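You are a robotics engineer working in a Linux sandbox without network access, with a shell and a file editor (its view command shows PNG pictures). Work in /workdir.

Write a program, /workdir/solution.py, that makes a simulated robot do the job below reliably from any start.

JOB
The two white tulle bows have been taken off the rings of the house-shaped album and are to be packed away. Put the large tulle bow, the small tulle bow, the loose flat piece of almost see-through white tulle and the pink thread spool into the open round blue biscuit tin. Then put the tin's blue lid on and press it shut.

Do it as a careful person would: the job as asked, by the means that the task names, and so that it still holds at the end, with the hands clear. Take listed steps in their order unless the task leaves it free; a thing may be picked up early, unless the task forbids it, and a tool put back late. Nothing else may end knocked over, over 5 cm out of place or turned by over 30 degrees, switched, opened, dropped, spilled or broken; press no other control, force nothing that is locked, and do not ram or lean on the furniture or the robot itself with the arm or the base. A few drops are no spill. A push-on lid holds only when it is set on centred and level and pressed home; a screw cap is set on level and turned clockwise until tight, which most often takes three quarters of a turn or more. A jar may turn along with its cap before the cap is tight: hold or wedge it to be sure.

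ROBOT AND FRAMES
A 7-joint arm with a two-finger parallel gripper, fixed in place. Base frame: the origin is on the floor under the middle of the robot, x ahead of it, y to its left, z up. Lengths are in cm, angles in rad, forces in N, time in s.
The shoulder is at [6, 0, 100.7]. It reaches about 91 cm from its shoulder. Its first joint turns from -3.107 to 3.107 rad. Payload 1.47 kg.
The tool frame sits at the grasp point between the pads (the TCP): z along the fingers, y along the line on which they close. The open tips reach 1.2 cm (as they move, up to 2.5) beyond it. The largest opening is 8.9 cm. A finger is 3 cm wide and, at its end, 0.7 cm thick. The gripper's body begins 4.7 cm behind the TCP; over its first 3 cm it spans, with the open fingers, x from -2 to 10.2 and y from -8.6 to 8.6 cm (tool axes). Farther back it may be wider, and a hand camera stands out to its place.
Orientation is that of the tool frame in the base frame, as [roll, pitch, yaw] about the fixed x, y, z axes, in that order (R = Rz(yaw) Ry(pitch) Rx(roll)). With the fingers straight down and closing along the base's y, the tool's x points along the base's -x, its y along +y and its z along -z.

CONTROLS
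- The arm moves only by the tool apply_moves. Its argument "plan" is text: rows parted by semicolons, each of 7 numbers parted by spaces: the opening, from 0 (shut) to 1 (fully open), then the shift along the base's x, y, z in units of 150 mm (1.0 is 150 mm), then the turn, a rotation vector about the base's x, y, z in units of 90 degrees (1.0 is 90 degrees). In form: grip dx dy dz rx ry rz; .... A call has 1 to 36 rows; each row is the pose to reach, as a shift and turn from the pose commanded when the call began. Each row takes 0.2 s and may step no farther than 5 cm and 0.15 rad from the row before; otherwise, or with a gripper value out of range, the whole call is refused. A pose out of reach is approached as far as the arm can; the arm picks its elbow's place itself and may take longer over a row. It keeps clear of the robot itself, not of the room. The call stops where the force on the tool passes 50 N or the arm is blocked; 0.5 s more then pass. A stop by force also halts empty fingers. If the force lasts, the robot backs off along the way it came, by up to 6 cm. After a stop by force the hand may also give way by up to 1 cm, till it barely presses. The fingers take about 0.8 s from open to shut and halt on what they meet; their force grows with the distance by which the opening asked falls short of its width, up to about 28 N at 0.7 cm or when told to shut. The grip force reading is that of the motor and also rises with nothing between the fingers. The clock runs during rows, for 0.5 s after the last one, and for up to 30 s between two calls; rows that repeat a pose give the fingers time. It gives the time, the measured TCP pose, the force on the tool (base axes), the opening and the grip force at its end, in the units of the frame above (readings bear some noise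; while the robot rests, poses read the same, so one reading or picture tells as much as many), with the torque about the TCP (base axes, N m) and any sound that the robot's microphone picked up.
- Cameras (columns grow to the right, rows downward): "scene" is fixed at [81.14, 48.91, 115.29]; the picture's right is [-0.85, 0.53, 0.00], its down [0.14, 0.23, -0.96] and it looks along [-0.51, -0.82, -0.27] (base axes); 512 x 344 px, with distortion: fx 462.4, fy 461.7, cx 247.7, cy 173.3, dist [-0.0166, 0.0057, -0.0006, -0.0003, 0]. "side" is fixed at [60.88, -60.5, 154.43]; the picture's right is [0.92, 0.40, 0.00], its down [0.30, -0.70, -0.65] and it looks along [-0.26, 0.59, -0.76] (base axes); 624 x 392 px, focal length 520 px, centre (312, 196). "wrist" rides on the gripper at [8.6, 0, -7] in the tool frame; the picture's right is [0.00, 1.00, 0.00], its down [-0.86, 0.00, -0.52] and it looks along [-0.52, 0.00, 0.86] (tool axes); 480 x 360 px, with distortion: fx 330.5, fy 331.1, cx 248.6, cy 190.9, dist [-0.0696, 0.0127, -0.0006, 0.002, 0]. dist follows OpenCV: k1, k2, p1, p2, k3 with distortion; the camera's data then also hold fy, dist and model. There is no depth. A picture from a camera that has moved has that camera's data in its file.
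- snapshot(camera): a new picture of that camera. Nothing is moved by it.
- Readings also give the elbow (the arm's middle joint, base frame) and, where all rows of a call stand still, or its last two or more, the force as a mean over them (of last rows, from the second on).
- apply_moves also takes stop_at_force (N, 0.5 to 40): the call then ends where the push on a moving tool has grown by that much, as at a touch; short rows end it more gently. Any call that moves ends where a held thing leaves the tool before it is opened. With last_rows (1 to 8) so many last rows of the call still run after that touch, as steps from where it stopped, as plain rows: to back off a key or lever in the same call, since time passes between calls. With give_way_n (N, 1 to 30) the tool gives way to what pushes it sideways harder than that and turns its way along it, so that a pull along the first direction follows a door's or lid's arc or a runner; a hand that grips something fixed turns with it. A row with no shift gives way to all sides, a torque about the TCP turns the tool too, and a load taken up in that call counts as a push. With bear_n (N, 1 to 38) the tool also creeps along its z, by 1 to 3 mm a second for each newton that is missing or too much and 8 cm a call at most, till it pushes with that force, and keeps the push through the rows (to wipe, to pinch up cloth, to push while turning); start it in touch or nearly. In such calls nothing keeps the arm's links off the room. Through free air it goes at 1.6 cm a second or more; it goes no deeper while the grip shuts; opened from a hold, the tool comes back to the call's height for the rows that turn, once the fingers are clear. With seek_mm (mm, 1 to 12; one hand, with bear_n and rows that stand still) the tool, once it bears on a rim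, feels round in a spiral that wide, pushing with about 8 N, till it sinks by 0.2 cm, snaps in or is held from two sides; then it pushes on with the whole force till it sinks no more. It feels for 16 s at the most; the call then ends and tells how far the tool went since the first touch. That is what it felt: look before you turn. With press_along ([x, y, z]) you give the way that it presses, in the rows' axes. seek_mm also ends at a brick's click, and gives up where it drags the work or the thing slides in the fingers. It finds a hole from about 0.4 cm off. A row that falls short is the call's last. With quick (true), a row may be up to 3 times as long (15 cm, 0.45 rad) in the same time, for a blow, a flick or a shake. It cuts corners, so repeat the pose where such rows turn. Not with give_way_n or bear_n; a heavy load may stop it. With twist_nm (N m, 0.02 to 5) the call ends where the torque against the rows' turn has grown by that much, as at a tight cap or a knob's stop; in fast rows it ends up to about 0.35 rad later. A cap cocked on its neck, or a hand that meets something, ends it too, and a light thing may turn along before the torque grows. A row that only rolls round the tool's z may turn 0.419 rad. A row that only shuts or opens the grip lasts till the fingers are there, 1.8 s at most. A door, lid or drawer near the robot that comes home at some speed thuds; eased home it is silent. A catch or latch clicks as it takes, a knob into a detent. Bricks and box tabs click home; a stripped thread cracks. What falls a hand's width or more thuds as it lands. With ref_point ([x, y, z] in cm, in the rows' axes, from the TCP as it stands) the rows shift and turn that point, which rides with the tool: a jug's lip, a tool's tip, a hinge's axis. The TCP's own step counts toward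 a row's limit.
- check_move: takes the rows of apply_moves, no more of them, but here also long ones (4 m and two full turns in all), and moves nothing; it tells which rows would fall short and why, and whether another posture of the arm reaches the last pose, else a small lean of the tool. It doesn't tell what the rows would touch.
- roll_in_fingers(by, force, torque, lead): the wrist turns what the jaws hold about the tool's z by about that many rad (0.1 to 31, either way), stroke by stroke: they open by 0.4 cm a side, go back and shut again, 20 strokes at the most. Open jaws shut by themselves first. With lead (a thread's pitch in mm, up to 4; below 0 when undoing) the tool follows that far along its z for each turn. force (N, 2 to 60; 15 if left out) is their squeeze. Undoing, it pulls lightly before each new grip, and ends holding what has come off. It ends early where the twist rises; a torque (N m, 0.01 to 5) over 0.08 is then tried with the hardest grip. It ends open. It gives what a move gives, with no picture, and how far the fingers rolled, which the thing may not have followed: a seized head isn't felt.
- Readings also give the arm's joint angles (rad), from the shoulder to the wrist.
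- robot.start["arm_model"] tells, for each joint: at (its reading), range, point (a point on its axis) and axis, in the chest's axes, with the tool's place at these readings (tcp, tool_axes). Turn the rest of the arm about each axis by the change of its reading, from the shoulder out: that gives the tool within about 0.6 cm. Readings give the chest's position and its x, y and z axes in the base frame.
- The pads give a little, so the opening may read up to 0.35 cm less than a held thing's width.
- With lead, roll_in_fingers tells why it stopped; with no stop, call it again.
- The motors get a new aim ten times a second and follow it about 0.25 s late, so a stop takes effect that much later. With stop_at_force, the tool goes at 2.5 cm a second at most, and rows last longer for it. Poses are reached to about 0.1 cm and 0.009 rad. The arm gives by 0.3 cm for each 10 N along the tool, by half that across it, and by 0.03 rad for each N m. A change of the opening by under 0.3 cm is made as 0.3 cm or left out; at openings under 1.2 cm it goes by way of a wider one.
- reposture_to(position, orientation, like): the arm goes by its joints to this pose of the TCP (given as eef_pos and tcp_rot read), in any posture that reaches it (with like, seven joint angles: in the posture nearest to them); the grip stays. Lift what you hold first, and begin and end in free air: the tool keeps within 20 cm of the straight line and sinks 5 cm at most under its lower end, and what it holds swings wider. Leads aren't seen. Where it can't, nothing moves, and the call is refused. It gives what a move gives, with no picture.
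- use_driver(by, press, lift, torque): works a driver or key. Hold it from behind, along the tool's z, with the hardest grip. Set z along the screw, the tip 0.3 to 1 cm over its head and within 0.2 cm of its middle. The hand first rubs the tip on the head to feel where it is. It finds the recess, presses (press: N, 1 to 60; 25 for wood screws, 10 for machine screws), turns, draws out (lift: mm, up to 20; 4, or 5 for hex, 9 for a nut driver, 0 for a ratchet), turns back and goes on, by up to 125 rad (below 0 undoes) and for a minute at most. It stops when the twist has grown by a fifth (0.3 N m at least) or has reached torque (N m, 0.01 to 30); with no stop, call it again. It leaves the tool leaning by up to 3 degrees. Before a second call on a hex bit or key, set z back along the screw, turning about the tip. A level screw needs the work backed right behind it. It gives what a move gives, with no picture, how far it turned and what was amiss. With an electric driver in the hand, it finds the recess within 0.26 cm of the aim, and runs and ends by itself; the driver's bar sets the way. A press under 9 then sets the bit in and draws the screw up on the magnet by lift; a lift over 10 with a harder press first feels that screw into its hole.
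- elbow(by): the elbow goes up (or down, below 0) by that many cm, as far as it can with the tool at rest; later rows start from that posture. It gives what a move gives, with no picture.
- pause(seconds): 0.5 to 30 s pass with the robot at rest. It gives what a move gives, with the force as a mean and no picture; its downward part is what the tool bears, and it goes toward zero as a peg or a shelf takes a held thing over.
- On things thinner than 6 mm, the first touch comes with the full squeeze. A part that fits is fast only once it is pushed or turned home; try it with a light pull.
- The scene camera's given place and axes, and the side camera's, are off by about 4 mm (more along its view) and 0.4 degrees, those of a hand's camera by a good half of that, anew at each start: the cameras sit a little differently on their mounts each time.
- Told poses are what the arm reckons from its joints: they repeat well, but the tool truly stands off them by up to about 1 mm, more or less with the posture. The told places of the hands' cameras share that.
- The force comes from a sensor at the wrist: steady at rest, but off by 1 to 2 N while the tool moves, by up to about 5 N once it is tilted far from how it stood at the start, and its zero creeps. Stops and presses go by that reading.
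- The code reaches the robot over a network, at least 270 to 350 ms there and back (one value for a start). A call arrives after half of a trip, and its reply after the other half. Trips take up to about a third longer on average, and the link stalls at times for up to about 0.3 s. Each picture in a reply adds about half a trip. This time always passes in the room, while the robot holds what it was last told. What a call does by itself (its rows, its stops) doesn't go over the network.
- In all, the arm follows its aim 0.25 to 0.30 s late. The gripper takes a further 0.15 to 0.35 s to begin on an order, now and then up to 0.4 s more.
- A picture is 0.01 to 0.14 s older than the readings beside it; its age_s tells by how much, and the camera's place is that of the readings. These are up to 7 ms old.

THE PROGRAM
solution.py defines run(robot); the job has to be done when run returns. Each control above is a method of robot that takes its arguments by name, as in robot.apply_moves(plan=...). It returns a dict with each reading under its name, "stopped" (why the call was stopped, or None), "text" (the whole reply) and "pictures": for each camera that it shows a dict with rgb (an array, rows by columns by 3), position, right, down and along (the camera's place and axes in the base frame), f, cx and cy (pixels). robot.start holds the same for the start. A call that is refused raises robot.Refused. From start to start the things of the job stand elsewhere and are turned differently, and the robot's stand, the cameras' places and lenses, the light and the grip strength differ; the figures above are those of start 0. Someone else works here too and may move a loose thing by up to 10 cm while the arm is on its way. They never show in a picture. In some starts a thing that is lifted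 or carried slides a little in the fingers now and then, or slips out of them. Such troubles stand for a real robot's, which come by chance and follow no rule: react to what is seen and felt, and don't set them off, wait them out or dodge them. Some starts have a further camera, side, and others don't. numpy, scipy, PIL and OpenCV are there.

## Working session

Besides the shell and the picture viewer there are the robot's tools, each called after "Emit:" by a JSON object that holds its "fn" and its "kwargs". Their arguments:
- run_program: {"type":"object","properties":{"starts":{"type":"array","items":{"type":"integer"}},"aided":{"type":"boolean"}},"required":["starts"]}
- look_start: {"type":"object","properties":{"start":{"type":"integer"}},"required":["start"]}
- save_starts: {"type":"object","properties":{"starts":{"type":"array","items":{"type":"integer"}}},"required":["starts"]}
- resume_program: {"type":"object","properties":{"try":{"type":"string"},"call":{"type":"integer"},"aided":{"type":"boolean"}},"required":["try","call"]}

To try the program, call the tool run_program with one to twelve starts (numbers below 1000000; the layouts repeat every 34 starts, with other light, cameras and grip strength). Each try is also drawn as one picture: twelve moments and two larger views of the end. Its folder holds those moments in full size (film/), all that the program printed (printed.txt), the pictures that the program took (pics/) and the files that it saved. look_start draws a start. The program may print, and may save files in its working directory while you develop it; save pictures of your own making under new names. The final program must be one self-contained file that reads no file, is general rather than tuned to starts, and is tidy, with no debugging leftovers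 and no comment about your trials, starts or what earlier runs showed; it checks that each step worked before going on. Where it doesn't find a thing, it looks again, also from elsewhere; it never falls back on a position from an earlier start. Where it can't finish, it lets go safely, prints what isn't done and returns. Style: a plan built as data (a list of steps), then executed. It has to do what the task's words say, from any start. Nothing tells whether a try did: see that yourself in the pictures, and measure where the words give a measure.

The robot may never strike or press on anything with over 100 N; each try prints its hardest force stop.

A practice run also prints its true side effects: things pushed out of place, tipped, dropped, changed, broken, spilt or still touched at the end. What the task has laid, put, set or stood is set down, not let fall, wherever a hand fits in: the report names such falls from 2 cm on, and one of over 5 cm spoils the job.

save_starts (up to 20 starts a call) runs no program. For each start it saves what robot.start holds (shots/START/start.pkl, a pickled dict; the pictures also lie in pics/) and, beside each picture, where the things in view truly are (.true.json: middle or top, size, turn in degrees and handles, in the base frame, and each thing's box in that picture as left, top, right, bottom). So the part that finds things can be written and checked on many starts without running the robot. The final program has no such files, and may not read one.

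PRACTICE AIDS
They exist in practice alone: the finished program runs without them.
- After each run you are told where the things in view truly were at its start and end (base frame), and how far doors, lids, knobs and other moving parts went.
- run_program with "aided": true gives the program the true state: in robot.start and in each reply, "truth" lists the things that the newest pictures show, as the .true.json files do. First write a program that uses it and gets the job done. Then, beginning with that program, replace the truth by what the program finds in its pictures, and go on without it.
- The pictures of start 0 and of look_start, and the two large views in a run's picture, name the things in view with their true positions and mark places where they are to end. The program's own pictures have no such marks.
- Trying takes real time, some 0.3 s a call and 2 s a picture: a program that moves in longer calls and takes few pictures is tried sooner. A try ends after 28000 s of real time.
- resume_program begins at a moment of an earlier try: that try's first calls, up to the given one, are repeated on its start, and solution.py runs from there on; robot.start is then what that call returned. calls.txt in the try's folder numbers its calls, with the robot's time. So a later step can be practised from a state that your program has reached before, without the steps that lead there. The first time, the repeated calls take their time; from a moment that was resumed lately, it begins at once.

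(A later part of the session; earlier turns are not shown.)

Emit:
{"fn": "run_program", "kwargs": {"starts": [26,33,5,22], "aided": true}}

```text
start 26: the program ran to its end; ended at 259 s after 134 calls; force stops 0; side effects: none; picture: runs/009_start26/film.png
truly, at the start (base frame, cm): tulle piece middle [40.4, -0.3, 76.3], its own corners [[35.8, 5.1, 76.0], [36.6, -5.6, 76.0], [44.8, -5.6, 76.0], [44.0, 5.1, 76.0]], 100% lying open; biscuit tin middle [25.2, 6.9, 78.5], turned 22.0 degrees; thread spool middle [31.7, 51.1, 78.1], turned -153.0 degrees; large tulle bow middle [51.4, 12.0, 77.2], its own corners [[53.1, 6.4, 77.7], [49.1, 12.9, 76.4], [54.1, 15.5, 77.3], [52.6, 17.7, 78.1]], 49% lying open; small tulle bow middle [56.0, 28.8, 76.7], its own corners [[57.9, 30.8, 79.1], [58.2, 28.7, 78.8], [57.6, 26.4, 78.4], [57.3, 32.0, 78.7]], 35% lying open; lid middle [40.0, 38.0, 77.7], turned -90.0 degrees; card tag middle [71.3, 25.6, 76.1], turned -86.0 degrees; card tag middle [70.8, 18.0, 76.1], turned -92.0 degrees; window frame middle [50.4, 55.5, 76.1], turned -93.0 degrees; card tag middle [71.2, 10.5, 76.1], turned -87.0 degrees; desk lamp head middle [82.8, 20.7, 114.1], turned to 0.0 degrees (shut 0.0, open 50.0); window backing middle [61.2, 55.5, 76.1], turned -88.0 degrees
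truly, at the end (base frame, cm): tulle piece middle [24.3, 6.9, 77.6], its own corners [[24.8, 13.3, 76.9], [19.0, 5.7, 76.4], [24.6, 0.7, 79.1], [29.2, 8.1, 79.7]], 92% lying open; biscuit tin middle [25.2, 6.9, 78.5], turned 22.0 degrees; thread spool middle [24.2, 10.4, 78.6], turned 162.0 degrees; large tulle bow middle [29.4, 4.6, 77.4], its own corners [[24.4, 3.5, 78.1], [30.1, 6.2, 78.1], [28.2, 3.2, 79.5], [29.6, 5.8, 80.8]], 35% lying open; small tulle bow middle [27.2, 6.9, 77.2], its own corners [[24.7, 4.0, 78.4], [25.4, 4.0, 77.7], [26.6, 3.8, 77.4], [29.9, 6.4, 78.4]], 27% lying open; lid middle [25.2, 6.9, 81.3], turned -119.0 degrees; large tulle bow knot middle [60.3, -18.0, 95.4], turned to 0.0 degrees (shut 0.0, open 188.0)
truly, parts that move: desk lamp head turns from 0 (shut) to 50 (open) degrees: 0 at the start, 0 to 0 on the way, 0 at the end; large tulle bow knot turns from 0 (shut) to 188 (open) degrees: 0 at the start, 0 to 0 on the way, 0 at the end; album cover turns from 0 (shut) to 255 (open) degrees: 24.8 at the start, 24.8 to 24.8 on the way, 24.8 at the end; small tulle bow knot turns from 0 (shut) to 188 (open) degrees: 0 at the start, 0 to 0 on the way, 0 at the end; striped album page turns from 0 (shut) to 255 (open) degrees: 9.2 at the start, 9.2 to 9.2 on the way, 9.2 at the end; flowered album page turns from 0 (shut) to 255 (open) degrees: 9.6 at the start, 9.6 to 9.6 on the way, 9.6 at the end; dotted album page turns from 0 (shut) to 255 (open) degrees: 2.8 at the start, 2.8 to 2.8 on the way, 2.8 at the end; punch lever turns from 0 (shut) to 32 (open) degrees: -0 at the start, -0 to -0 on the way, -0 at the end
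Done: both bows, the tulle and the spool are in the tin, and its lid is pressed shut.

start 33: the program ran to its end; ended at 239 s after 134 calls; force stops 0; side effects: none; picture: runs/009_start33/film.png
truly, at the start (base frame, cm): tulle piece middle [40.4, -5.3, 76.3], its own corners [[35.8, 0.1, 76.0], [36.6, -10.6, 76.0], [44.8, -10.6, 76.0], [44.0, 0.1, 76.0]], 100% lying open; biscuit tin middle [38.8, 8.2, 78.5], turned 91.0 degrees; thread spool middle [26.5, 3.1, 78.1], turned 30.0 degrees; large tulle bow middle [51.4, 7.0, 77.2], its own corners [[53.1, 1.4, 77.7], [49.1, 7.9, 76.4], [54.1, 10.5, 77.3], [52.6, 12.7, 78.1]], 49% lying open; small tulle bow middle [56.0, 23.8, 76.7], its own corners [[57.9, 25.8, 79.1], [58.2, 23.7, 78.8], [57.6, 21.4, 78.4], [57.3, 27.0, 78.7]], 35% lying open; lid middle [40.0, 33.0, 77.7], turned -90.0 degrees; album cover middle [57.9, -27.0, 86.0], turned to 24.8 degrees (shut 0.0, open 255.0); card tag middle [61.6, -22.6, 82.5], turned -100.0 degrees; striped album page middle [61.0, -27.0, 84.7], turned to 9.2 degrees (shut 0.0, open 255.0)
truly, at the end (base frame, cm): tulle piece middle [41.0, 8.3, 78.1], its own corners [[40.4, 14.3, 76.8], [36.1, 7.3, 80.0], [43.2, 4.1, 81.0], [45.1, 8.4, 76.4]], 74% lying open; biscuit tin middle [38.8, 8.2, 78.5], turned 91.0 degrees; thread spool middle [37.9, 11.4, 78.6], turned 52.0 degrees; large tulle bow middle [39.0, 5.2, 77.1], its own corners [[36.0, 4.7, 81.0], [40.8, 6.6, 76.4], [41.9, 3.3, 78.4], [42.3, 4.0, 80.1]], 40% lying open; small tulle bow middle [36.6, 7.2, 77.6], its own corners [[38.4, 4.9, 79.1], [36.3, 8.5, 80.4], [34.7, 7.1, 80.1], [39.7, 5.6, 78.8]], 26% lying open; lid middle [38.9, 8.2, 81.2], turned -122.0 degrees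; card tag middle [70.8, 13.0, 76.1], turned -92.0 degrees; card tag middle [71.2, 5.5, 76.1], turned -87.0 degrees; card tag middle [61.6, -22.6, 82.5], turned -100.0 degrees; album cover middle [57.9, -27.0, 86.0], turned to 24.8 degrees (shut 0.0, open 255.0); card tag middle [71.3, 20.6, 76.1], turned -86.0 degrees; striped album page middle [61.0, -27.0, 84.7], turned to 9.2 degrees (shut 0.0, open 255.0)
truly, parts that move: album cover turns from 0 (shut) to 255 (open) degrees: 24.8 at the start, 24.8 to 24.8 on the way, 24.8 at the end; striped album page turns from 0 (shut) to 255 (open) degrees: 9.2 at the start, 9.2 to 9.2 on the way, 9.2 at the end; desk lamp head turns from 0 (shut) to 50 (open) degrees: 0 at the start, 0 to 0 on the way, 0 at the end; flowered album page turns from 0 (shut) to 255 (open) degrees: 9.6 at the start, 9.6 to 9.6 on the way, 9.6 at the end; dotted album page turns from 0 (shut) to 255 (open) degrees: 2.8 at the start, 2.8 to 2.8 on the way, 2.8 at the end; striped photo flap turns from 0 (shut) to 165 (open) degrees: 0 at the start, 0 to 0 on the way, 0 at the end; small tulle bow knot turns from 0 (shut) to 188 (open) degrees: 0 at the start, 0 to 0 on the way, 0 at the end; large tulle bow knot turns from 0 (shut) to 188 (open) degrees: 0 at the start, 0 to 0 on the way, 0 at the end
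Done: both bows, the tulle and the spool are in the tin, and its lid is pressed shut.

start 5: the program ran to its end; ended at 271 s after 152 calls; force stops 0; side effects: none; picture: runs/009_start5/film.png
truly, at the start (base frame, cm): tulle piece middle [45.4, -0.3, 76.3], its own corners [[40.8, 5.1, 76.0], [41.6, -5.6, 76.0], [49.8, -5.6, 76.0], [49.0, 5.1, 76.0]], 100% lying open; biscuit tin middle [30.4, 14.2, 78.5], turned 19.0 degrees; thread spool middle [30.1, 34.3, 78.1], turned -73.0 degrees; large tulle bow middle [56.4, 12.0, 77.2], its own corners [[58.1, 6.4, 77.7], [54.1, 12.9, 76.4], [59.1, 15.5, 77.3], [57.6, 17.7, 78.1]], 49% lying open; small tulle bow middle [61.0, 28.8, 76.7], its own corners [[62.9, 30.7, 79.1], [63.2, 28.7, 78.8], [62.6, 26.4, 78.4], [62.3, 32.0, 78.7]], 35% lying open; large tulle bow knot middle [65.3, -18.0, 95.4], turned to 0.0 degrees (shut 0.0, open 188.0); album cover middle [62.9, -22.0, 86.0], turned to 24.8 degrees (shut 0.0, open 255.0); striped album page middle [66.0, -22.0, 84.7], turned to 9.2 degrees (shut 0.0, open 255.0); flowered album page middle [66.5, -22.5, 85.0], turned to 9.6 degrees (shut 0.0, open 255.0); card tag middle [66.6, -17.6, 82.5], turned -100.0 degrees; dotted album page middle [68.3, -22.7, 85.0], turned to 2.8 degrees (shut 0.0, open 255.0); mini album middle [68.1, -22.8, 86.6], turned -90.0 degrees
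truly, at the end (base frame, cm): tulle piece middle [29.8, 14.5, 77.7], its own corners [[29.6, 20.6, 78.1], [24.2, 12.6, 76.4], [30.2, 8.2, 79.6], [34.6, 16.5, 80.0]], 92% lying open; biscuit tin middle [30.4, 14.2, 78.5], turned 19.0 degrees; thread spool middle [28.8, 17.2, 78.6], turned -91.0 degrees; large tulle bow middle [32.8, 11.4, 77.1], its own corners [[28.3, 8.7, 79.2], [32.8, 13.3, 76.9], [35.6, 11.4, 79.9], [36.0, 14.8, 79.2]], 48% lying open; small tulle bow middle [31.8, 14.8, 76.9], its own corners [[34.5, 14.1, 78.3], [31.5, 12.6, 78.4], [29.9, 12.1, 77.0], [34.7, 15.5, 78.8]], 28% lying open; lid middle [30.4, 14.2, 81.3], turned -105.0 degrees
truly, parts that move: large tulle bow knot turns from 0 (shut) to 188 (open) degrees: 0 at the start, 0 to 0 on the way, 0 at the end; album cover turns from 0 (shut) to 255 (open) degrees: 24.8 at the start, 24.8 to 24.8 on the way, 24.8 at the end; striped album page turns from 0 (shut) to 255 (open) degrees: 9.2 at the start, 9.2 to 9.2 on the way, 9.2 at the end; flowered album page turns from 0 (shut) to 255 (open) degrees: 9.6 at the start, 9.6 to 9.6 on the way, 9.6 at the end; dotted album page turns from 0 (shut) to 255 (open) degrees: 2.8 at the start, 2.8 to 2.8 on the way, 2.8 at the end; desk lamp head turns from 0 (shut) to 50 (open) degrees: 0 at the start, 0 to 0 on the way, 0 at the end; desk lamp arm turns from 0 (shut) to 55 (open) degrees: -0 at the start, -0 to -0 on the way, -0 at the end
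Setback (put the thread spool into the tin): the fingers missed the thread spool
Done: both bows, the tulle and the spool are in the tin, and its lid is pressed shut.

start 22: the program ran to its end; ended at 554 s after 332 calls; force stops 0; side effects: none; picture: runs/009_start22/film.png
truly, at the start (base frame, cm): tulle piece middle [45.4, -0.3, 76.3], its own corners [[40.8, 5.1, 76.0], [41.6, -5.6, 76.0], [49.8, -5.6, 76.0], [49.0, 5.1, 76.0]], 100% lying open; biscuit tin middle [46.5, 14.3, 78.5], turned -166.0 degrees; thread spool middle [30.5, 41.4, 78.1], turned -99.0 degrees; large tulle bow middle [56.3, 12.0, 77.2], its own corners [[58.1, 6.4, 77.7], [54.1, 12.9, 76.4], [59.1, 15.5, 77.3], [57.6, 17.7, 78.1]], 51% lying open; small tulle bow middle [61.0, 28.8, 76.7], its own corners [[62.9, 30.7, 79.1], [63.2, 28.7, 78.8], [62.6, 26.4, 78.4], [62.3, 32.0, 78.7]], 35% lying open; lid middle [45.0, 38.0, 77.7], turned -90.0 degrees; card tag middle [75.8, 18.0, 76.1], turned -92.0 degrees; card tag middle [76.3, 25.6, 76.1], turned -86.0 degrees; card tag middle [76.2, 10.5, 76.1], turned -87.0 degrees; desk lamp head middle [87.8, 20.7, 114.1], turned to 0.0 degrees (shut 0.0, open 50.0)
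truly, at the end (base frame, cm): tulle piece middle [46.5, 14.4, 78.7], its own corners [[45.6, 20.6, 79.1], [41.2, 14.7, 77.3], [46.3, 8.3, 76.6], [52.0, 16.0, 78.7]], 86% lying open; biscuit tin middle [46.5, 14.3, 78.5], turned -166.0 degrees; thread spool middle [30.5, 41.4, 78.1], turned -99.0 degrees; large tulle bow middle [46.9, 9.8, 77.3], its own corners [[42.0, 11.4, 78.7], [47.4, 11.8, 76.7], [49.5, 9.1, 80.2], [49.7, 10.8, 81.2]], 39% lying open; small tulle bow middle [49.9, 16.3, 77.4], its own corners [[49.7, 13.1, 78.4], [47.2, 16.3, 78.5], [46.8, 16.4, 77.8], [51.7, 13.1, 78.8]], 26% lying open; lid middle [45.0, 38.0, 77.7], turned -90.0 degrees
truly, parts that move: desk lamp head turns from 0 (shut) to 50 (open) degrees: 0 at the start, 0 to 0 on the way, 0 at the end; album cover turns from 0 (shut) to 255 (open) degrees: 24.8 at the start, 24.8 to 24.8 on the way, 24.8 at the end; striped album page turns from 0 (shut) to 255 (open) degrees: 9.2 at the start, 9.2 to 9.2 on the way, 9.2 at the end; flowered album page turns from 0 (shut) to 255 (open) degrees: 9.6 at the start, 9.6 to 9.6 on the way, 9.6 at the end; dotted album page turns from 0 (shut) to 255 (open) degrees: 2.8 at the start, 2.8 to 2.8 on the way, 2.8 at the end; large tulle bow knot turns from 0 (shut) to 188 (open) degrees: 0 at the start, 0 to 0 on the way, 0 at the end; small tulle bow knot turns from 0 (shut) to 188 (open) degrees: 0 at the start, 0 to 0 on the way, 0 at the end
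Setback (put the tulle piece into the tin): the tulle piece lies outside the tin
Setback (put the tulle piece into the tin): the tulle piece is not to be seen
Setback (put the tulle piece into the tin): the fingers missed the tulle piece
Setback (put the tulle piece into the tin): the tulle piece is not to be seen
Setback (put the tulle piece into the tin): the tulle piece is not to be seen
Not done: put the tulle piece into the tin; put the thread spool into the tin; put the lid on; press the lid shut; take the hand clear.
```

```bash
cd /workdir; ls; ls dev runs; cat dev/build.sh; cat dev/p1_head.py dev/p2_view.py dev/p3_find.py
```

```text
__pycache__
dev
pics
runs
shots
solution.py
start0
dev:
base.py
base2.py
build.sh
bw.pkl
bw.py
bw2.py
bw3.py
e1.py
e2.py
e3.py
e4.py
e5.py
ev.py
ev1.py
ev2.py
ev3.py
ev4.py
ev5.py
ev6.py
ev7.py
ev8.py
ev9.py
harness.py
j.py
m.png
m2.png
m_scene0.png
m_scene1.png
m_scene2.png
m_side0.png
m_side1.png
m_side2.png
m_wrist0.png
m_wrist1.png
m_wrist2.png
mont.py
p1_head.py
p2_view.py
p3_find.py
p4_arm.py
p5_job.py
shw.py
summ.py
t.py
tu.py
tul.pkl
vis0.py

runs:
003_start1
004_start1
005_start1
005_start2
005_start3
006_start0
006_start10
006_start11
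006_start15
006_start22
006_start26
006_start27
006_start29
006_start31
006_start4
006_start6
006_start9
007_start10
007_start13
007_start5
007_start6
008_start0
008_start22
008_start26
008_start33
008_start5
008_start8
009_start22
009_start26
009_start33
009_start5
#!/bin/sh
# build.sh [extra files...]
cd /workdir/dev; cat p1_head.py p2_view.py p3_find.py p4_arm.py p5_job.py "$@" > ../solution.py; python -m py_compile ../solution.py && wc -l ../solution.py
"""Pack two tulle bows, a piece of tulle and a thread spool into a biscuit tin and press its lid shut.

Lengths are in cm, angles in rad, forces in N; places are in the robot's base frame.
Everything is found with the wrist camera.
"""
import re
from dataclasses import dataclass, field
from functools import cached_property

import cv2
import numpy as np
from scipy.optimize import least_squares
from scipy.spatial.transform import Rotation

# The room and the robot.
TABLE_Z = 76.0
SHOULDER = np.array([6.0, 0.0])
FULL_OPENING = 8.88
UP = np.array([0.0, 0.0, 1.0])

# Heights of the TCP: for looking about, for carrying, and for the last look before a grasp.
LOOK_Z, CARRY_Z, HOVER_Z = 102.0, 89.0, 87.0

# Sweeps over the table. Each view is (bearing in degrees, distance from the shoulder, height, lean).
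SWEEPS = (
    [(turn, 35, 106, 0.5) for turn in (75, 47, 19, -9, -37)] + [(turn, 43, 105, 0.08) for turn in (-37, -9, 19, 47, 75)],
    [(turn, 33, 103, 0.35) for turn in range(90, -61, -25)] + [(turn, 48, 103, 0.1) for turn in range(-60, 91, 25)],
)

# The things. A profile lists (radius, height over the foot) of the circles that make an outline.
TIN, LID, SPOOL = "biscuit tin", "lid", "thread spool"
LARGE_BOW, SMALL_BOW, TULLE = "large tulle bow", "small tulle bow", "tulle piece"
CLOTHS = (LARGE_BOW, SMALL_BOW, TULLE)
TIN_RADIUS, TIN_HEIGHT, TIN_FLOOR = 6.8, 5.0, 0.4
TIN_PROFILE = ((TIN_RADIUS, 0.0), (TIN_RADIUS, TIN_HEIGHT))
RIM_Z = TABLE_Z + TIN_HEIGHT
LID_RADIUS, LID_TOP, LID_HEIGHT, LID_SEAT, KNOB_WIDTH = 7.08, 1.85, 3.4, 3.6, 2.1
LID_PROFILE = ((LID_RADIUS, 0.0), (7.03, 1.47))
SPOOL_RADIUS, SPOOL_HEIGHT, THREAD_RADIUS, THREAD_LENGTH = 1.4, 4.3, 1.27, 3.5
TULLE_SIZE = (10.7, 8.2)
BOW_MIDDLE = 1.2


class Setback(Exception):
    """A step did not go as meant and has to be tried again."""


def heading(angle):
    return np.array([np.cos(angle), np.sin(angle)])


def bearing(point):
    """Direction of a point as seen from the shoulder."""
    return float(np.arctan2(point[1] - SHOULDER[1], point[0] - SHOULDER[0]))


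def gap(a, b):
    """Distance between two points as seen from above."""
    return float(np.hypot(a[0] - b[0], a[1] - b[1]))


def within_reach(point):
    return 15.0 < gap(point, SHOULDER) < 70.0 and -1.1 < bearing(point) < 1.5


def tip_reach(opening):
    """How far the finger tips reach beyond the TCP at this opening."""
    return float(np.interp(opening, [0.0, 1.0, 3.1, 4.4, 6.4, 8.9], [2.48, 2.54, 2.49, 2.38, 2.0, 1.24]))


def circle(centre, axis, radius, count=48):
    first = np.cross(axis, [1.0, 0.0, 0.0] if abs(axis[0]) < 0.9 else [0.0, 1.0, 0.0])
    first /= np.linalg.norm(first)
    turn = np.linspace(0, 2 * np.pi, count, endpoint=False)[:, None]
    return centre + radius * (np.cos(turn) * first + np.sin(turn) * np.cross(axis, first))


@dataclass
class Round:
    """The tin or the lid: the middle of its foot and its axis."""
    profile: tuple
    at: np.ndarray
    axis: np.ndarray = field(default_factory=UP.copy)

    @property
    def tilt(self):
        return float(np.hypot(*self.axis[:2]))

    def outline(self, margin=0.0, count=48):
        return np.vstack([circle(self.at + height * self.axis, self.axis, radius + margin, count)
                          for radius, height in self.profile])


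@dataclass
class Loose:
    """A bow, the tulle or the spool: its middle, and the direction and measure of its long side."""
    at: np.ndarray
    angle: float = 0.0
    length: float = 0.0
    score: float = 0.0
    upright: bool = False

    def outline(self, margin=0.0):
        return np.vstack([circle(self.at + side * UP, UP, self.length / 2 + margin, 12) for side in (-2.0, 2.0)])


# ---------------------------------------------------------------- pictures

class View:
    """A wrist picture with its camera model and a mask of what the hand leaves in sight."""

    FINGER_BOXES = ((1.8, -0.25, 1.1, -2.6, 0.25), (1.9, -0.3, 1.8, -5.0, -2.0), (2.2, -0.6, 4.0, -7.5, -4.0))

    def __init__(self, picture, reading):
        self.rgb = np.asarray(picture["rgb"], np.float32)
        self.position = np.asarray(picture["position"], float)
        self.axes = np.array([picture["right"], picture["down"], picture["along"]], float)
        self.focal = np.array([picture["f"], picture.get("fy", picture["f"])], float)
        self.centre = np.array([picture["cx"], picture["cy"]], float)
        self.distortion = np.asarray(picture.get("dist", np.zeros(5)), float)
        self.free = np.ones(self.rgb.shape[:2], np.float32)
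        tool, opening = Rotation.from_euler("xyz", reading["tcp_rot"]), reading["gripper_width"]
        for side in (-1, 1):
            for half, inner, outer, back, front in self.FINGER_BOXES:
                box = [[x, side * (opening / 2 + y), tip_reach(opening) + z]
                       for x in (-half, half) for y in (inner, outer) for z in (back, front)]
                self.free = self.without(tool.apply(box) + reading["eef_pos"])

    def project(self, points):
        local = (np.asarray(points) - self.position) @ self.axes.T
        depth = np.maximum(local[..., 2], 0.5)
        x, y = local[..., 0] / depth, local[..., 1] / depth
        k1, k2, p1, p2, k3 = self.distortion
        r2 = np.minimum(x * x + y * y, 1.5)
        gain = 1 + r2 * (k1 + r2 * (k2 + r2 * k3))
        bent = [x * gain + 2 * p1 * x * y + p2 * (r2 + 2 * x * x), y * gain + p1 * (r2 + 2 * y * y) + 2 * p2 * x * y]
        return np.stack(bent, -1) * self.focal + self.centre

    def on_plane(self, pixel, z):
        matrix = np.array([[self.focal[0], 0, self.centre[0]], [0, self.focal[1], self.centre[1]], [0, 0, 1]])
        x, y = cv2.undistortPoints(np.array([[pixel]], float), matrix, self.distortion).ravel()
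        ray = np.array([x, y, 1.0]) @ self.axes
        return self.position + ray * (z - self.position[2]) / min(ray[2], -0.05)

    def without(self, *bodies):
        """The mask of what is in sight, less the outlines of these convex bodies."""
        mask = self.free.copy()
        for points in bodies:
            cv2.fillConvexPoly(mask, cv2.convexHull(np.round(self.project(points)).astype(np.int32)), 0.0)
        return mask

    @cached_property
    def coolness(self):
        """Log of blue over red: low on wood, higher on white things, high on the blue paint."""
        return np.log((self.rgb[..., 2] + 4) / (self.rgb[..., 0] + 4))

    @cached_property
    def brightness(self):
        return np.log(self.rgb.mean(2) + 4)

    @cached_property
    def blue(self):
        return ((self.coolness > 0.2) & (self.rgb[..., 2] > self.rgb[..., 0] + 18)).astype(np.float32)

    @cached_property
    def redness(self):
        """Log of red over green: high on wood, about zero on white and yellow things."""
        return np.log((self.rgb[..., 0] + 4) / (self.rgb[..., 1] + 4))

    @cached_property
    def pink(self):
        """Pink lacks green; wood and white things don't, whatever the colour of the light."""
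        magenta = cv2.GaussianBlur(2 * self.redness + self.coolness, (0, 0), 0.7)
        mask = (magenta > np.median(magenta) + 0.22) & (self.coolness < -0.1) & (self.rgb[..., 0] > 40)
        return (mask * self.free).astype(np.uint8)


def sample(image, pixels):
    pixels = pixels.astype(np.float32)
    return cv2.remap(image, pixels[..., 0], pixels[..., 1], cv2.INTER_LINEAR)


class Plan:
    """A level square grid on which pictures are laid over each other, as seen from above."""

    def __init__(self, middle, half, z, cell=0.3):
        self.cell, self.z = cell, z
        self.corner = np.asarray(middle[:2], float) - half
        steps = np.arange(0, 2 * half, cell)
        x, y = np.meshgrid(self.corner[0] + steps, self.corner[1] + steps)
        self.points = np.dstack([x, y, np.full_like(x, z)])

    def place(self, column, row):
        return np.array([*(self.corner + self.cell * np.array([column, row])), self.z])

    def disc(self, diameter):
        size = 2 * int(diameter / self.cell / 2) + 1
        return cv2.getStructuringElement(cv2.MORPH_ELLIPSE, (size, size))

    def blur(self, layer, known, sigma):
        """A smoothed layer, to which only the known cells add."""
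        total, weight = (cv2.GaussianBlur(part.astype(np.float32), (0, 0), sigma / self.cell) for part in (layer * known, known))
        return total / np.maximum(weight, 1e-6)

    def merge(self, views, layers, hidden=()):
        """The mean of layers(view) over the views, steep ones counting most, and where it is known."""
        total, weights = 0.0, 0.0
        for view in views:
            pixels = view.project(self.points)
            rays = self.points - view.position
            weight = (sample(view.without(*hidden), pixels) > 0.99) * (rays[..., 2] ** 2 / (rays ** 2).sum(2)) ** 4
            total = total + np.array([sample(layer, pixels) for layer in layers(view)]) * weight
            weights = weights + weight
        return (total / np.maximum(weights, 1e-9)).astype(np.float32), weights > 0.005

    def peaks(self, score, floor, count=4, apart=4.0):
        score = score.astype(np.float32)
        for _ in range(count):
            row, column = np.unravel_index(score.argmax(), score.shape)
            if score[row, column] < floor:
                return
            yield column, row
            cv2.circle(score, (int(column), int(row)), int(apart / self.cell), -np.inf, -1)


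# ---------------------------------------------------------------- finding the things

def outline_edges(view, thing, span, hidden):
    """Look for the colour edge near a round thing's outline, up to span cm to either side.

    Gives the indices of the outline points in sight, their outward normals in the picture,
    the edge pixels, and which of these are strong enough to trust.
    """
    points = thing.outline(count=96)
    pixels = view.project(points)
    index = cv2.convexHull(pixels.astype(np.float32), returnPoints=False).ravel()
    ring = index - index % 96
    along = pixels[ring + (index + 1) % 96] - pixels[ring + (index - 1) % 96]
    normal = along[:, ::-1] * [1, -1] / np.linalg.norm(along, axis=1, keepdims=True)
    normal *= np.sign(((pixels[index] - pixels.mean(0)) * normal).sum(1))[:, None]
    width = max(4.0, span * view.focal[0] / np.linalg.norm(thing.at - view.position))
    offsets = np.arange(-width, width + 0.25, 0.5)
    lines = pixels[index, None] + offsets[:, None] * normal[:, None]
    clear = sample(view.without(*hidden), lines) > 0.99
    paint = sample(cv2.GaussianBlur(view.rgb[..., 2] - view.rgb[..., 0], (0, 0), 0.8), lines)
    fall = -np.gradient(paint, 0.5, axis=1) * cv2.erode(clear.astype(np.uint8), np.ones((1, 5), np.uint8))
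    best = np.clip(fall.argmax(1), 1, len(offsets) - 2)
    before, peak, after = (fall[np.arange(len(best)), best + step] for step in (-1, 0, 1))
    shift = offsets[best] + 0.5 * np.clip(0.5 * (after - before) / np.maximum(2 * peak - before - after, 1e-6), -1, 1)
    seen = clear[:, len(offsets) // 2 - 4:len(offsets) // 2 + 5].all(1)
    edges = pixels[index] + shift[:, None] * normal
    return index[seen], normal[seen], edges[seen], peak[seen] > 4.0


def fit_round(views, thing, freedom, hidden=(), spans=(2.0, 1.2, 0.6, 0.3)):
    """Fit the tin's or the lid's outline: x and y (freedom 2), also z (3), also the tilt (5).

    Gives the fitted thing, the share of its outline in sight that lies on an edge,
    and the number of outline points that do.
    """
    def changed(change):
        change = np.pad(change, (0, 5 - freedom))
        tilt = Rotation.from_rotvec([change[3] / LID_RADIUS, change[4] / LID_RADIUS, 0.0])
        return Round(thing.profile, thing.at + change[:3], tilt.apply(thing.axis))

    def misses(change):
        points = changed(change).outline(count=96)
        return np.concatenate([((view.project(points[index]) - edges) * normal).sum(1)[strong]
                               for view, (index, normal, edges, strong) in zip(views, found)])

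    for span in spans:
        found = [outline_edges(view, thing, span, hidden) for view in views]
        if sum(strong.sum() for *_, strong in found) < 12:
            return thing, 0.0, 0
        result = least_squares(misses, np.zeros(freedom), loss="cauchy", f_scale=max(0.7, 3 * span), max_nfev=20)
        thing = changed(result.x)
    good = int((np.abs(result.fun) < 2.5).sum())
    return thing, good / sum(len(strong) for *_, strong in found), good


def blue_share(views, points, hidden=()):
    """The share of these points, as far as they are in sight, that looks blue."""
    blue = seen = 0.0
    for view in views:
        pixels = view.project(points)[None]
        clear = sample(view.without(*hidden), pixels)
        blue, seen = blue + (sample(view.blue, pixels) * clear).sum(), seen + clear.sum()
    return blue / max(seen, 1.0)


def ring_places(views, middle, half, z, radius, hidden):
    """Where a circle of this radius, at this height, is cooler in colour inside than outside."""
    plan = Plan(middle, half + radius, z)
    (cool,), known = plan.merge(views, lambda view: [np.clip(view.coolness, -0.8, 0.3)], hidden)
    known = cv2.erode(known.astype(np.uint8), plan.disc(1.5))
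    slope = [cv2.Sobel(cv2.GaussianBlur(cool, (0, 0), 0.8), cv2.CV_32F, *order) * known for order in ((1, 0), (0, 1))]
    size = np.maximum(np.hypot(*slope), 0.4)
    steps = np.arange(-int(radius / plan.cell) - 3, int(radius / plan.cell) + 4) * plan.cell
    grid = np.meshgrid(steps, steps)
    ring = np.exp(-((np.hypot(*grid) - radius) / 0.35) ** 2)
    votes = sum(cv2.filter2D(part / size, -1, -ring * axis / radius / ring.sum(), borderType=cv2.BORDER_CONSTANT)
                for part, axis in zip(slope, grid))
    return [plan.place(*peak) for peak in plan.peaks(votes, 0.1)]


def find_tins(views, middle, half, hidden=()):
    """The tin has a clean outline and is not blue in its mouth. The best come first, here and below."""
    ranked = []
    for place in ring_places(views, middle, half, RIM_Z, TIN_RADIUS, hidden):
        tin, share, good = fit_round(views, Round(TIN_PROFILE, place - TIN_HEIGHT * UP), 3, hidden)
        wall = max(blue_share([view], circle(tin.at + height * UP, UP, TIN_RADIUS - 0.03), hidden)
                   for view in views for height in (1.0, 2.5, 4.0, TIN_HEIGHT))
        mouth = blue_share(views, circle(tin.at + TIN_HEIGHT * UP, UP, 3.5), hidden)
        if share > (0.45 if wall > 0.08 else 0.85) and good * share > 20 and mouth < 0.4 and abs(tin.at[2] - TABLE_Z) < 1.3:
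            ranked.append((good * share, tin))
    return [tin for _, tin in sorted(ranked, key=lambda pair: -pair[0])]


def find_lids(views, middle, half, hidden=()):
    """The lid is a blue disc. It may lie on the table, lean on something or lie on the tin."""
    ranked = []
    for foot in (TABLE_Z, TABLE_Z + 2.2, RIM_Z - 0.5):
        for place in ring_places(views, middle, half, foot + 1.0, LID_RADIUS, hidden):
            if blue_share(views, circle(place + 0.8 * UP, UP, 4.5), hidden) > 0.7:
                lid, share, good = fit_round(views, Round(LID_PROFILE, place - UP), 5, hidden)
                if share > 0.6 and good > 30 and TABLE_Z - 1 < lid.at[2] < RIM_Z + 2 and lid.tilt < 0.5:
                    ranked.append((good * share, lid))
        if ranked:
            break
    return [lid for _, lid in sorted(ranked, key=lambda pair: -pair[0])]


def spool_match(views, middle, axis):
    """How well the pink in the pictures agrees with the thread of a spool placed like this (0 to 1)."""
    both = either = 0.0
    for view in views:
        corner = np.round(view.project(middle)).astype(int)
        half = int(4.5 * view.focal[0] / np.linalg.norm(middle - view.position))
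        low = np.maximum(corner - half, 0)
        window = np.s_[low[1]:max(corner[1] + half, 0), low[0]:max(corner[0] + half, 0)]
        pink = view.pink[window]
        if pink.size == 0:
            continue
        drawn = np.zeros_like(pink)
        toward = axis * (1 if (view.position - middle) @ axis > 0 else -1)
        for radius, ends, value in ((THREAD_RADIUS, (-THREAD_LENGTH, THREAD_LENGTH), 1),
                                    (SPOOL_RADIUS, (THREAD_LENGTH, SPOOL_HEIGHT), 0)):
            body = np.vstack([circle(middle + toward * end / 2, axis, radius, 16) for end in ends])
            hull = cv2.convexHull(np.round((view.project(body) - low) * 8).astype(np.int32))
            cv2.fillConvexPoly(drawn, hull, value, shift=3)
        drawn &= view.free[window] > 0
        both, either = both + (drawn & pink).sum(), either + (drawn | pink).sum()
    return both / max(either, 1.0)


def fit_spool(views, place, upright):
    """Move a standing or lying spool about until it matches the pictures best."""
    z = TABLE_Z + (SPOOL_HEIGHT / 2 if upright else SPOOL_RADIUS)

    def match(state):
        return spool_match(views, np.array([*state[:2], z]), UP if upright else np.array([*heading(state[2]), 0.0]))

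    state = max((np.array([*place[:2], angle]) for angle in ([0.0] if upright else np.arange(0, np.pi, 0.4))), key=match)
    score = match(state)
    moves = np.diag([1.0, 1.0, 0.5])[:2 if upright else 3]
    for step in (0.8, 0.8, 0.4, 0.4, 0.2, 0.2, 0.1):
        for move in (*moves, *-moves):
            trial = match(state + step * move)
            if trial > score:
                state, score = state + step * move, trial
    return Loose(np.array([*state[:2], z]), state[2], SPOOL_HEIGHT, score, upright)


def find_spools(views, middle, half, hidden=()):
    """The spool is a small patch of strong pink with the shape of its thread."""
    places = []
    for view in views:
        pink = cv2.morphologyEx(view.pink & (view.without(*hidden) > 0), cv2.MORPH_OPEN, None)
        count, _, stats, centres = cv2.connectedComponentsWithStats(pink)
        for blob in range(1, count):
            place = view.on_plane(centres[blob], TABLE_Z + SPOOL_HEIGHT / 2)
            area = stats[blob, cv2.CC_STAT_AREA] * (np.linalg.norm(place - view.position) / view.focal[0]) ** 2
            if 0.8 < area < 15 and gap(place, middle) < 1.2 * half and within_reach(place):
                places.append(place)
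    spools = []
    while places:
        group = max(([p for p in places if gap(p, seed) < 3.0] for seed in places), key=len)
        places = [p for p in places if not any(p is member for member in group)]
        spools.append(max((fit_spool(views, np.mean(group, 0), upright) for upright in (True, False)),
                          key=lambda spool: spool.score))
    return sorted((spool for spool in spools if spool.score > 0.35), key=lambda spool: -spool.score)


def find_bows(views, middle, half, hidden=()):
    """Bows are narrow patches, whiter than the evenly lit wood all round them."""
    plan = Plan(middle, half + 8, TABLE_Z + BOW_MIDDLE)
    (cool, bright), known = plan.merge(views, lambda view: [view.coolness, view.brightness], hidden)
    cool = cv2.medianBlur(cool, 3)
    wood = cv2.erode(np.where(known, plan.blur(cool, known, 0.3), np.float32(9)), plan.disc(7.5))
    wood = cv2.dilate(np.where(known, wood, np.float32(-9)), plan.disc(7.5))
    whitest = cv2.dilate(cv2.medianBlur(np.where(known, cool, np.float32(-9)), 5), plan.disc(5.0))
    mask = known & (cool - wood > np.maximum(0.015, 0.45 * (whitest - wood)))
    mask = cv2.morphologyEx(mask.astype(np.uint8), cv2.MORPH_CLOSE, plan.disc(1.0))
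    count, labels, stats, _ = cv2.connectedComponentsWithStats(cv2.morphologyEx(mask, cv2.MORPH_OPEN, plan.disc(1.5)))
    bows = []
    for blob in range(1, count):
        area = stats[blob, cv2.CC_STAT_AREA] * plan.cell ** 2
        if not 16 < area < 44:
            continue
        inside = (labels == blob).astype(np.uint8)
        around = cv2.dilate(inside, plan.disc(4.0)) > cv2.dilate(inside, plan.disc(1.0))
        if known[around].mean() < 0.55:
            continue
        inside, around = inside > 0, around & known
        white = np.median(cool[inside])
        contrast = white - np.percentile(cool[around], 70)
        shade = min(np.percentile(bright[inside], 15), np.percentile(bright[around], 20)) - np.median(bright[around])
        cells = np.argwhere(inside)[:, ::-1].astype(float)
        axes = np.linalg.eigh(np.cov(cells.T))[1]
        spread = (cells - cells.mean(0)) @ axes
        width, length = np.ptp(spread, axis=0) * plan.cell
        centre = cells.mean(0) + axes[:, 1] * (spread[:, 1].min() + spread[:, 1].max()) / 2
        if contrast > 0.045 and -0.4 < white < 0.2 and shade > -0.45 and 3.0 < width < 6.4 and 5.5 < length < 12.5:
            bows.append(Loose(plan.place(*centre), np.arctan2(axes[1, 1], axes[0, 1]), length, contrast * area))
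    return sorted(bows, key=lambda bow: -bow.score)


def rectangle_scores(plan, layer, known, size):
    """For each cell, how well the layer steps down across all edges of a rectangle there, and at which turn."""
    weight = known.astype(np.float32)
    grid = np.dstack(np.meshgrid(*[np.arange(-15, 16) * plan.cell] * 2))
    best, turned = np.full(layer.shape, -1.0, np.float32), np.zeros(layer.shape)
    for angle in np.arange(0, np.pi, np.pi / 24):
        steps = []
        for outward, depth, length in ((heading(angle), *size), (heading(angle + np.pi / 2), *size[::-1])):
            band = (np.abs(grid @ outward) < 0.45) & (np.abs(grid @ [-outward[1], outward[0]]) < 0.4 * length)
            band = band.astype(np.float32) / band.sum()
            cover = cv2.filter2D(weight, -1, band, borderType=cv2.BORDER_CONSTANT)
            mean = cv2.filter2D(layer * weight, -1, band, borderType=cv2.BORDER_CONSTANT) / np.maximum(cover, 0.01)
            mean[cover < 0.3] = np.nan
            for side in (-1, 1):
                inner, outer = (cv2.warpAffine(mean, np.c_[np.eye(2), -side * outward * offset / plan.cell],
                                               layer.shape[::-1], flags=cv2.INTER_NEAREST, borderValue=np.nan)
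                                for offset in (depth / 2 - 0.75, depth / 2 + 0.75))
                steps.append(inner - outer)
        steps = np.sort(steps, axis=0)
        score = np.where(np.isnan(steps[3]), 0.8, 1.0) * (0.5 * steps[0] + 0.5 * steps[1])
        score[np.isnan(steps[2]) | (steps[0] < 0.01) | (steps[1] > 0.2)] = -1.0
        turned[score > best] = angle
        best = np.maximum(best, score)
    return best, turned


def find_tulles(views, middle, half, hidden=()):
    """The tulle is a rectangle, a little cooler in colour than the wood, through which the wood's grain shows."""
    plan = Plan(middle, half + 9, TABLE_Z + 0.2, 0.33)
    (cool, bright, red), known = plan.merge(views, lambda view: [view.coolness, view.brightness, view.redness], hidden)
    cool = cool - plan.blur(cool, known, 4.0)
    grain = np.abs(plan.blur(bright, known, 0.2) - plan.blur(bright, known, 0.5))
    marks = bright - plan.blur(bright, known, 1.5)
    scores, turned = rectangle_scores(plan, cool, known, TULLE_SIZE)
    tulles = []
    for column, row in plan.peaks(scores, 0.035, count=200):
        tulle = Loose(plan.place(column, row), turned[row, column], TULLE_SIZE[0], scores[row, column])
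        offset = (plan.points - tulle.at)[..., :2]
        depth = np.minimum(*(extent / 2 - np.abs(offset @ heading(tulle.angle + turn))
                             for extent, turn in zip(TULLE_SIZE, (0, np.pi / 2))))
        near = known & (depth > -2.0)
        inside, around = near & (depth > 1.2), near & (depth < -0.5)
        if near.sum() < 0.7 * (depth > -2.0).sum():
            continue
        least, most = np.percentile(cool[inside], [15, 85]) - np.median(cool[around])
        shade = np.percentile(marks[near], 3)
        woody = min(np.percentile(red[inside], 30), np.percentile(red[around], 40)) > 0.05
        clear = np.median(grain[inside]) > 0.4 * np.median(grain[around])
        if woody and clear and 0.0 < least and most < 0.16 and shade > -0.25:
            tulles.append(tulle)
    return tulles


FINDERS = {TIN: find_tins, LID: find_lids, SPOOL: find_spools,
           LARGE_BOW: find_bows, SMALL_BOW: find_bows, TULLE: find_tulles}
```

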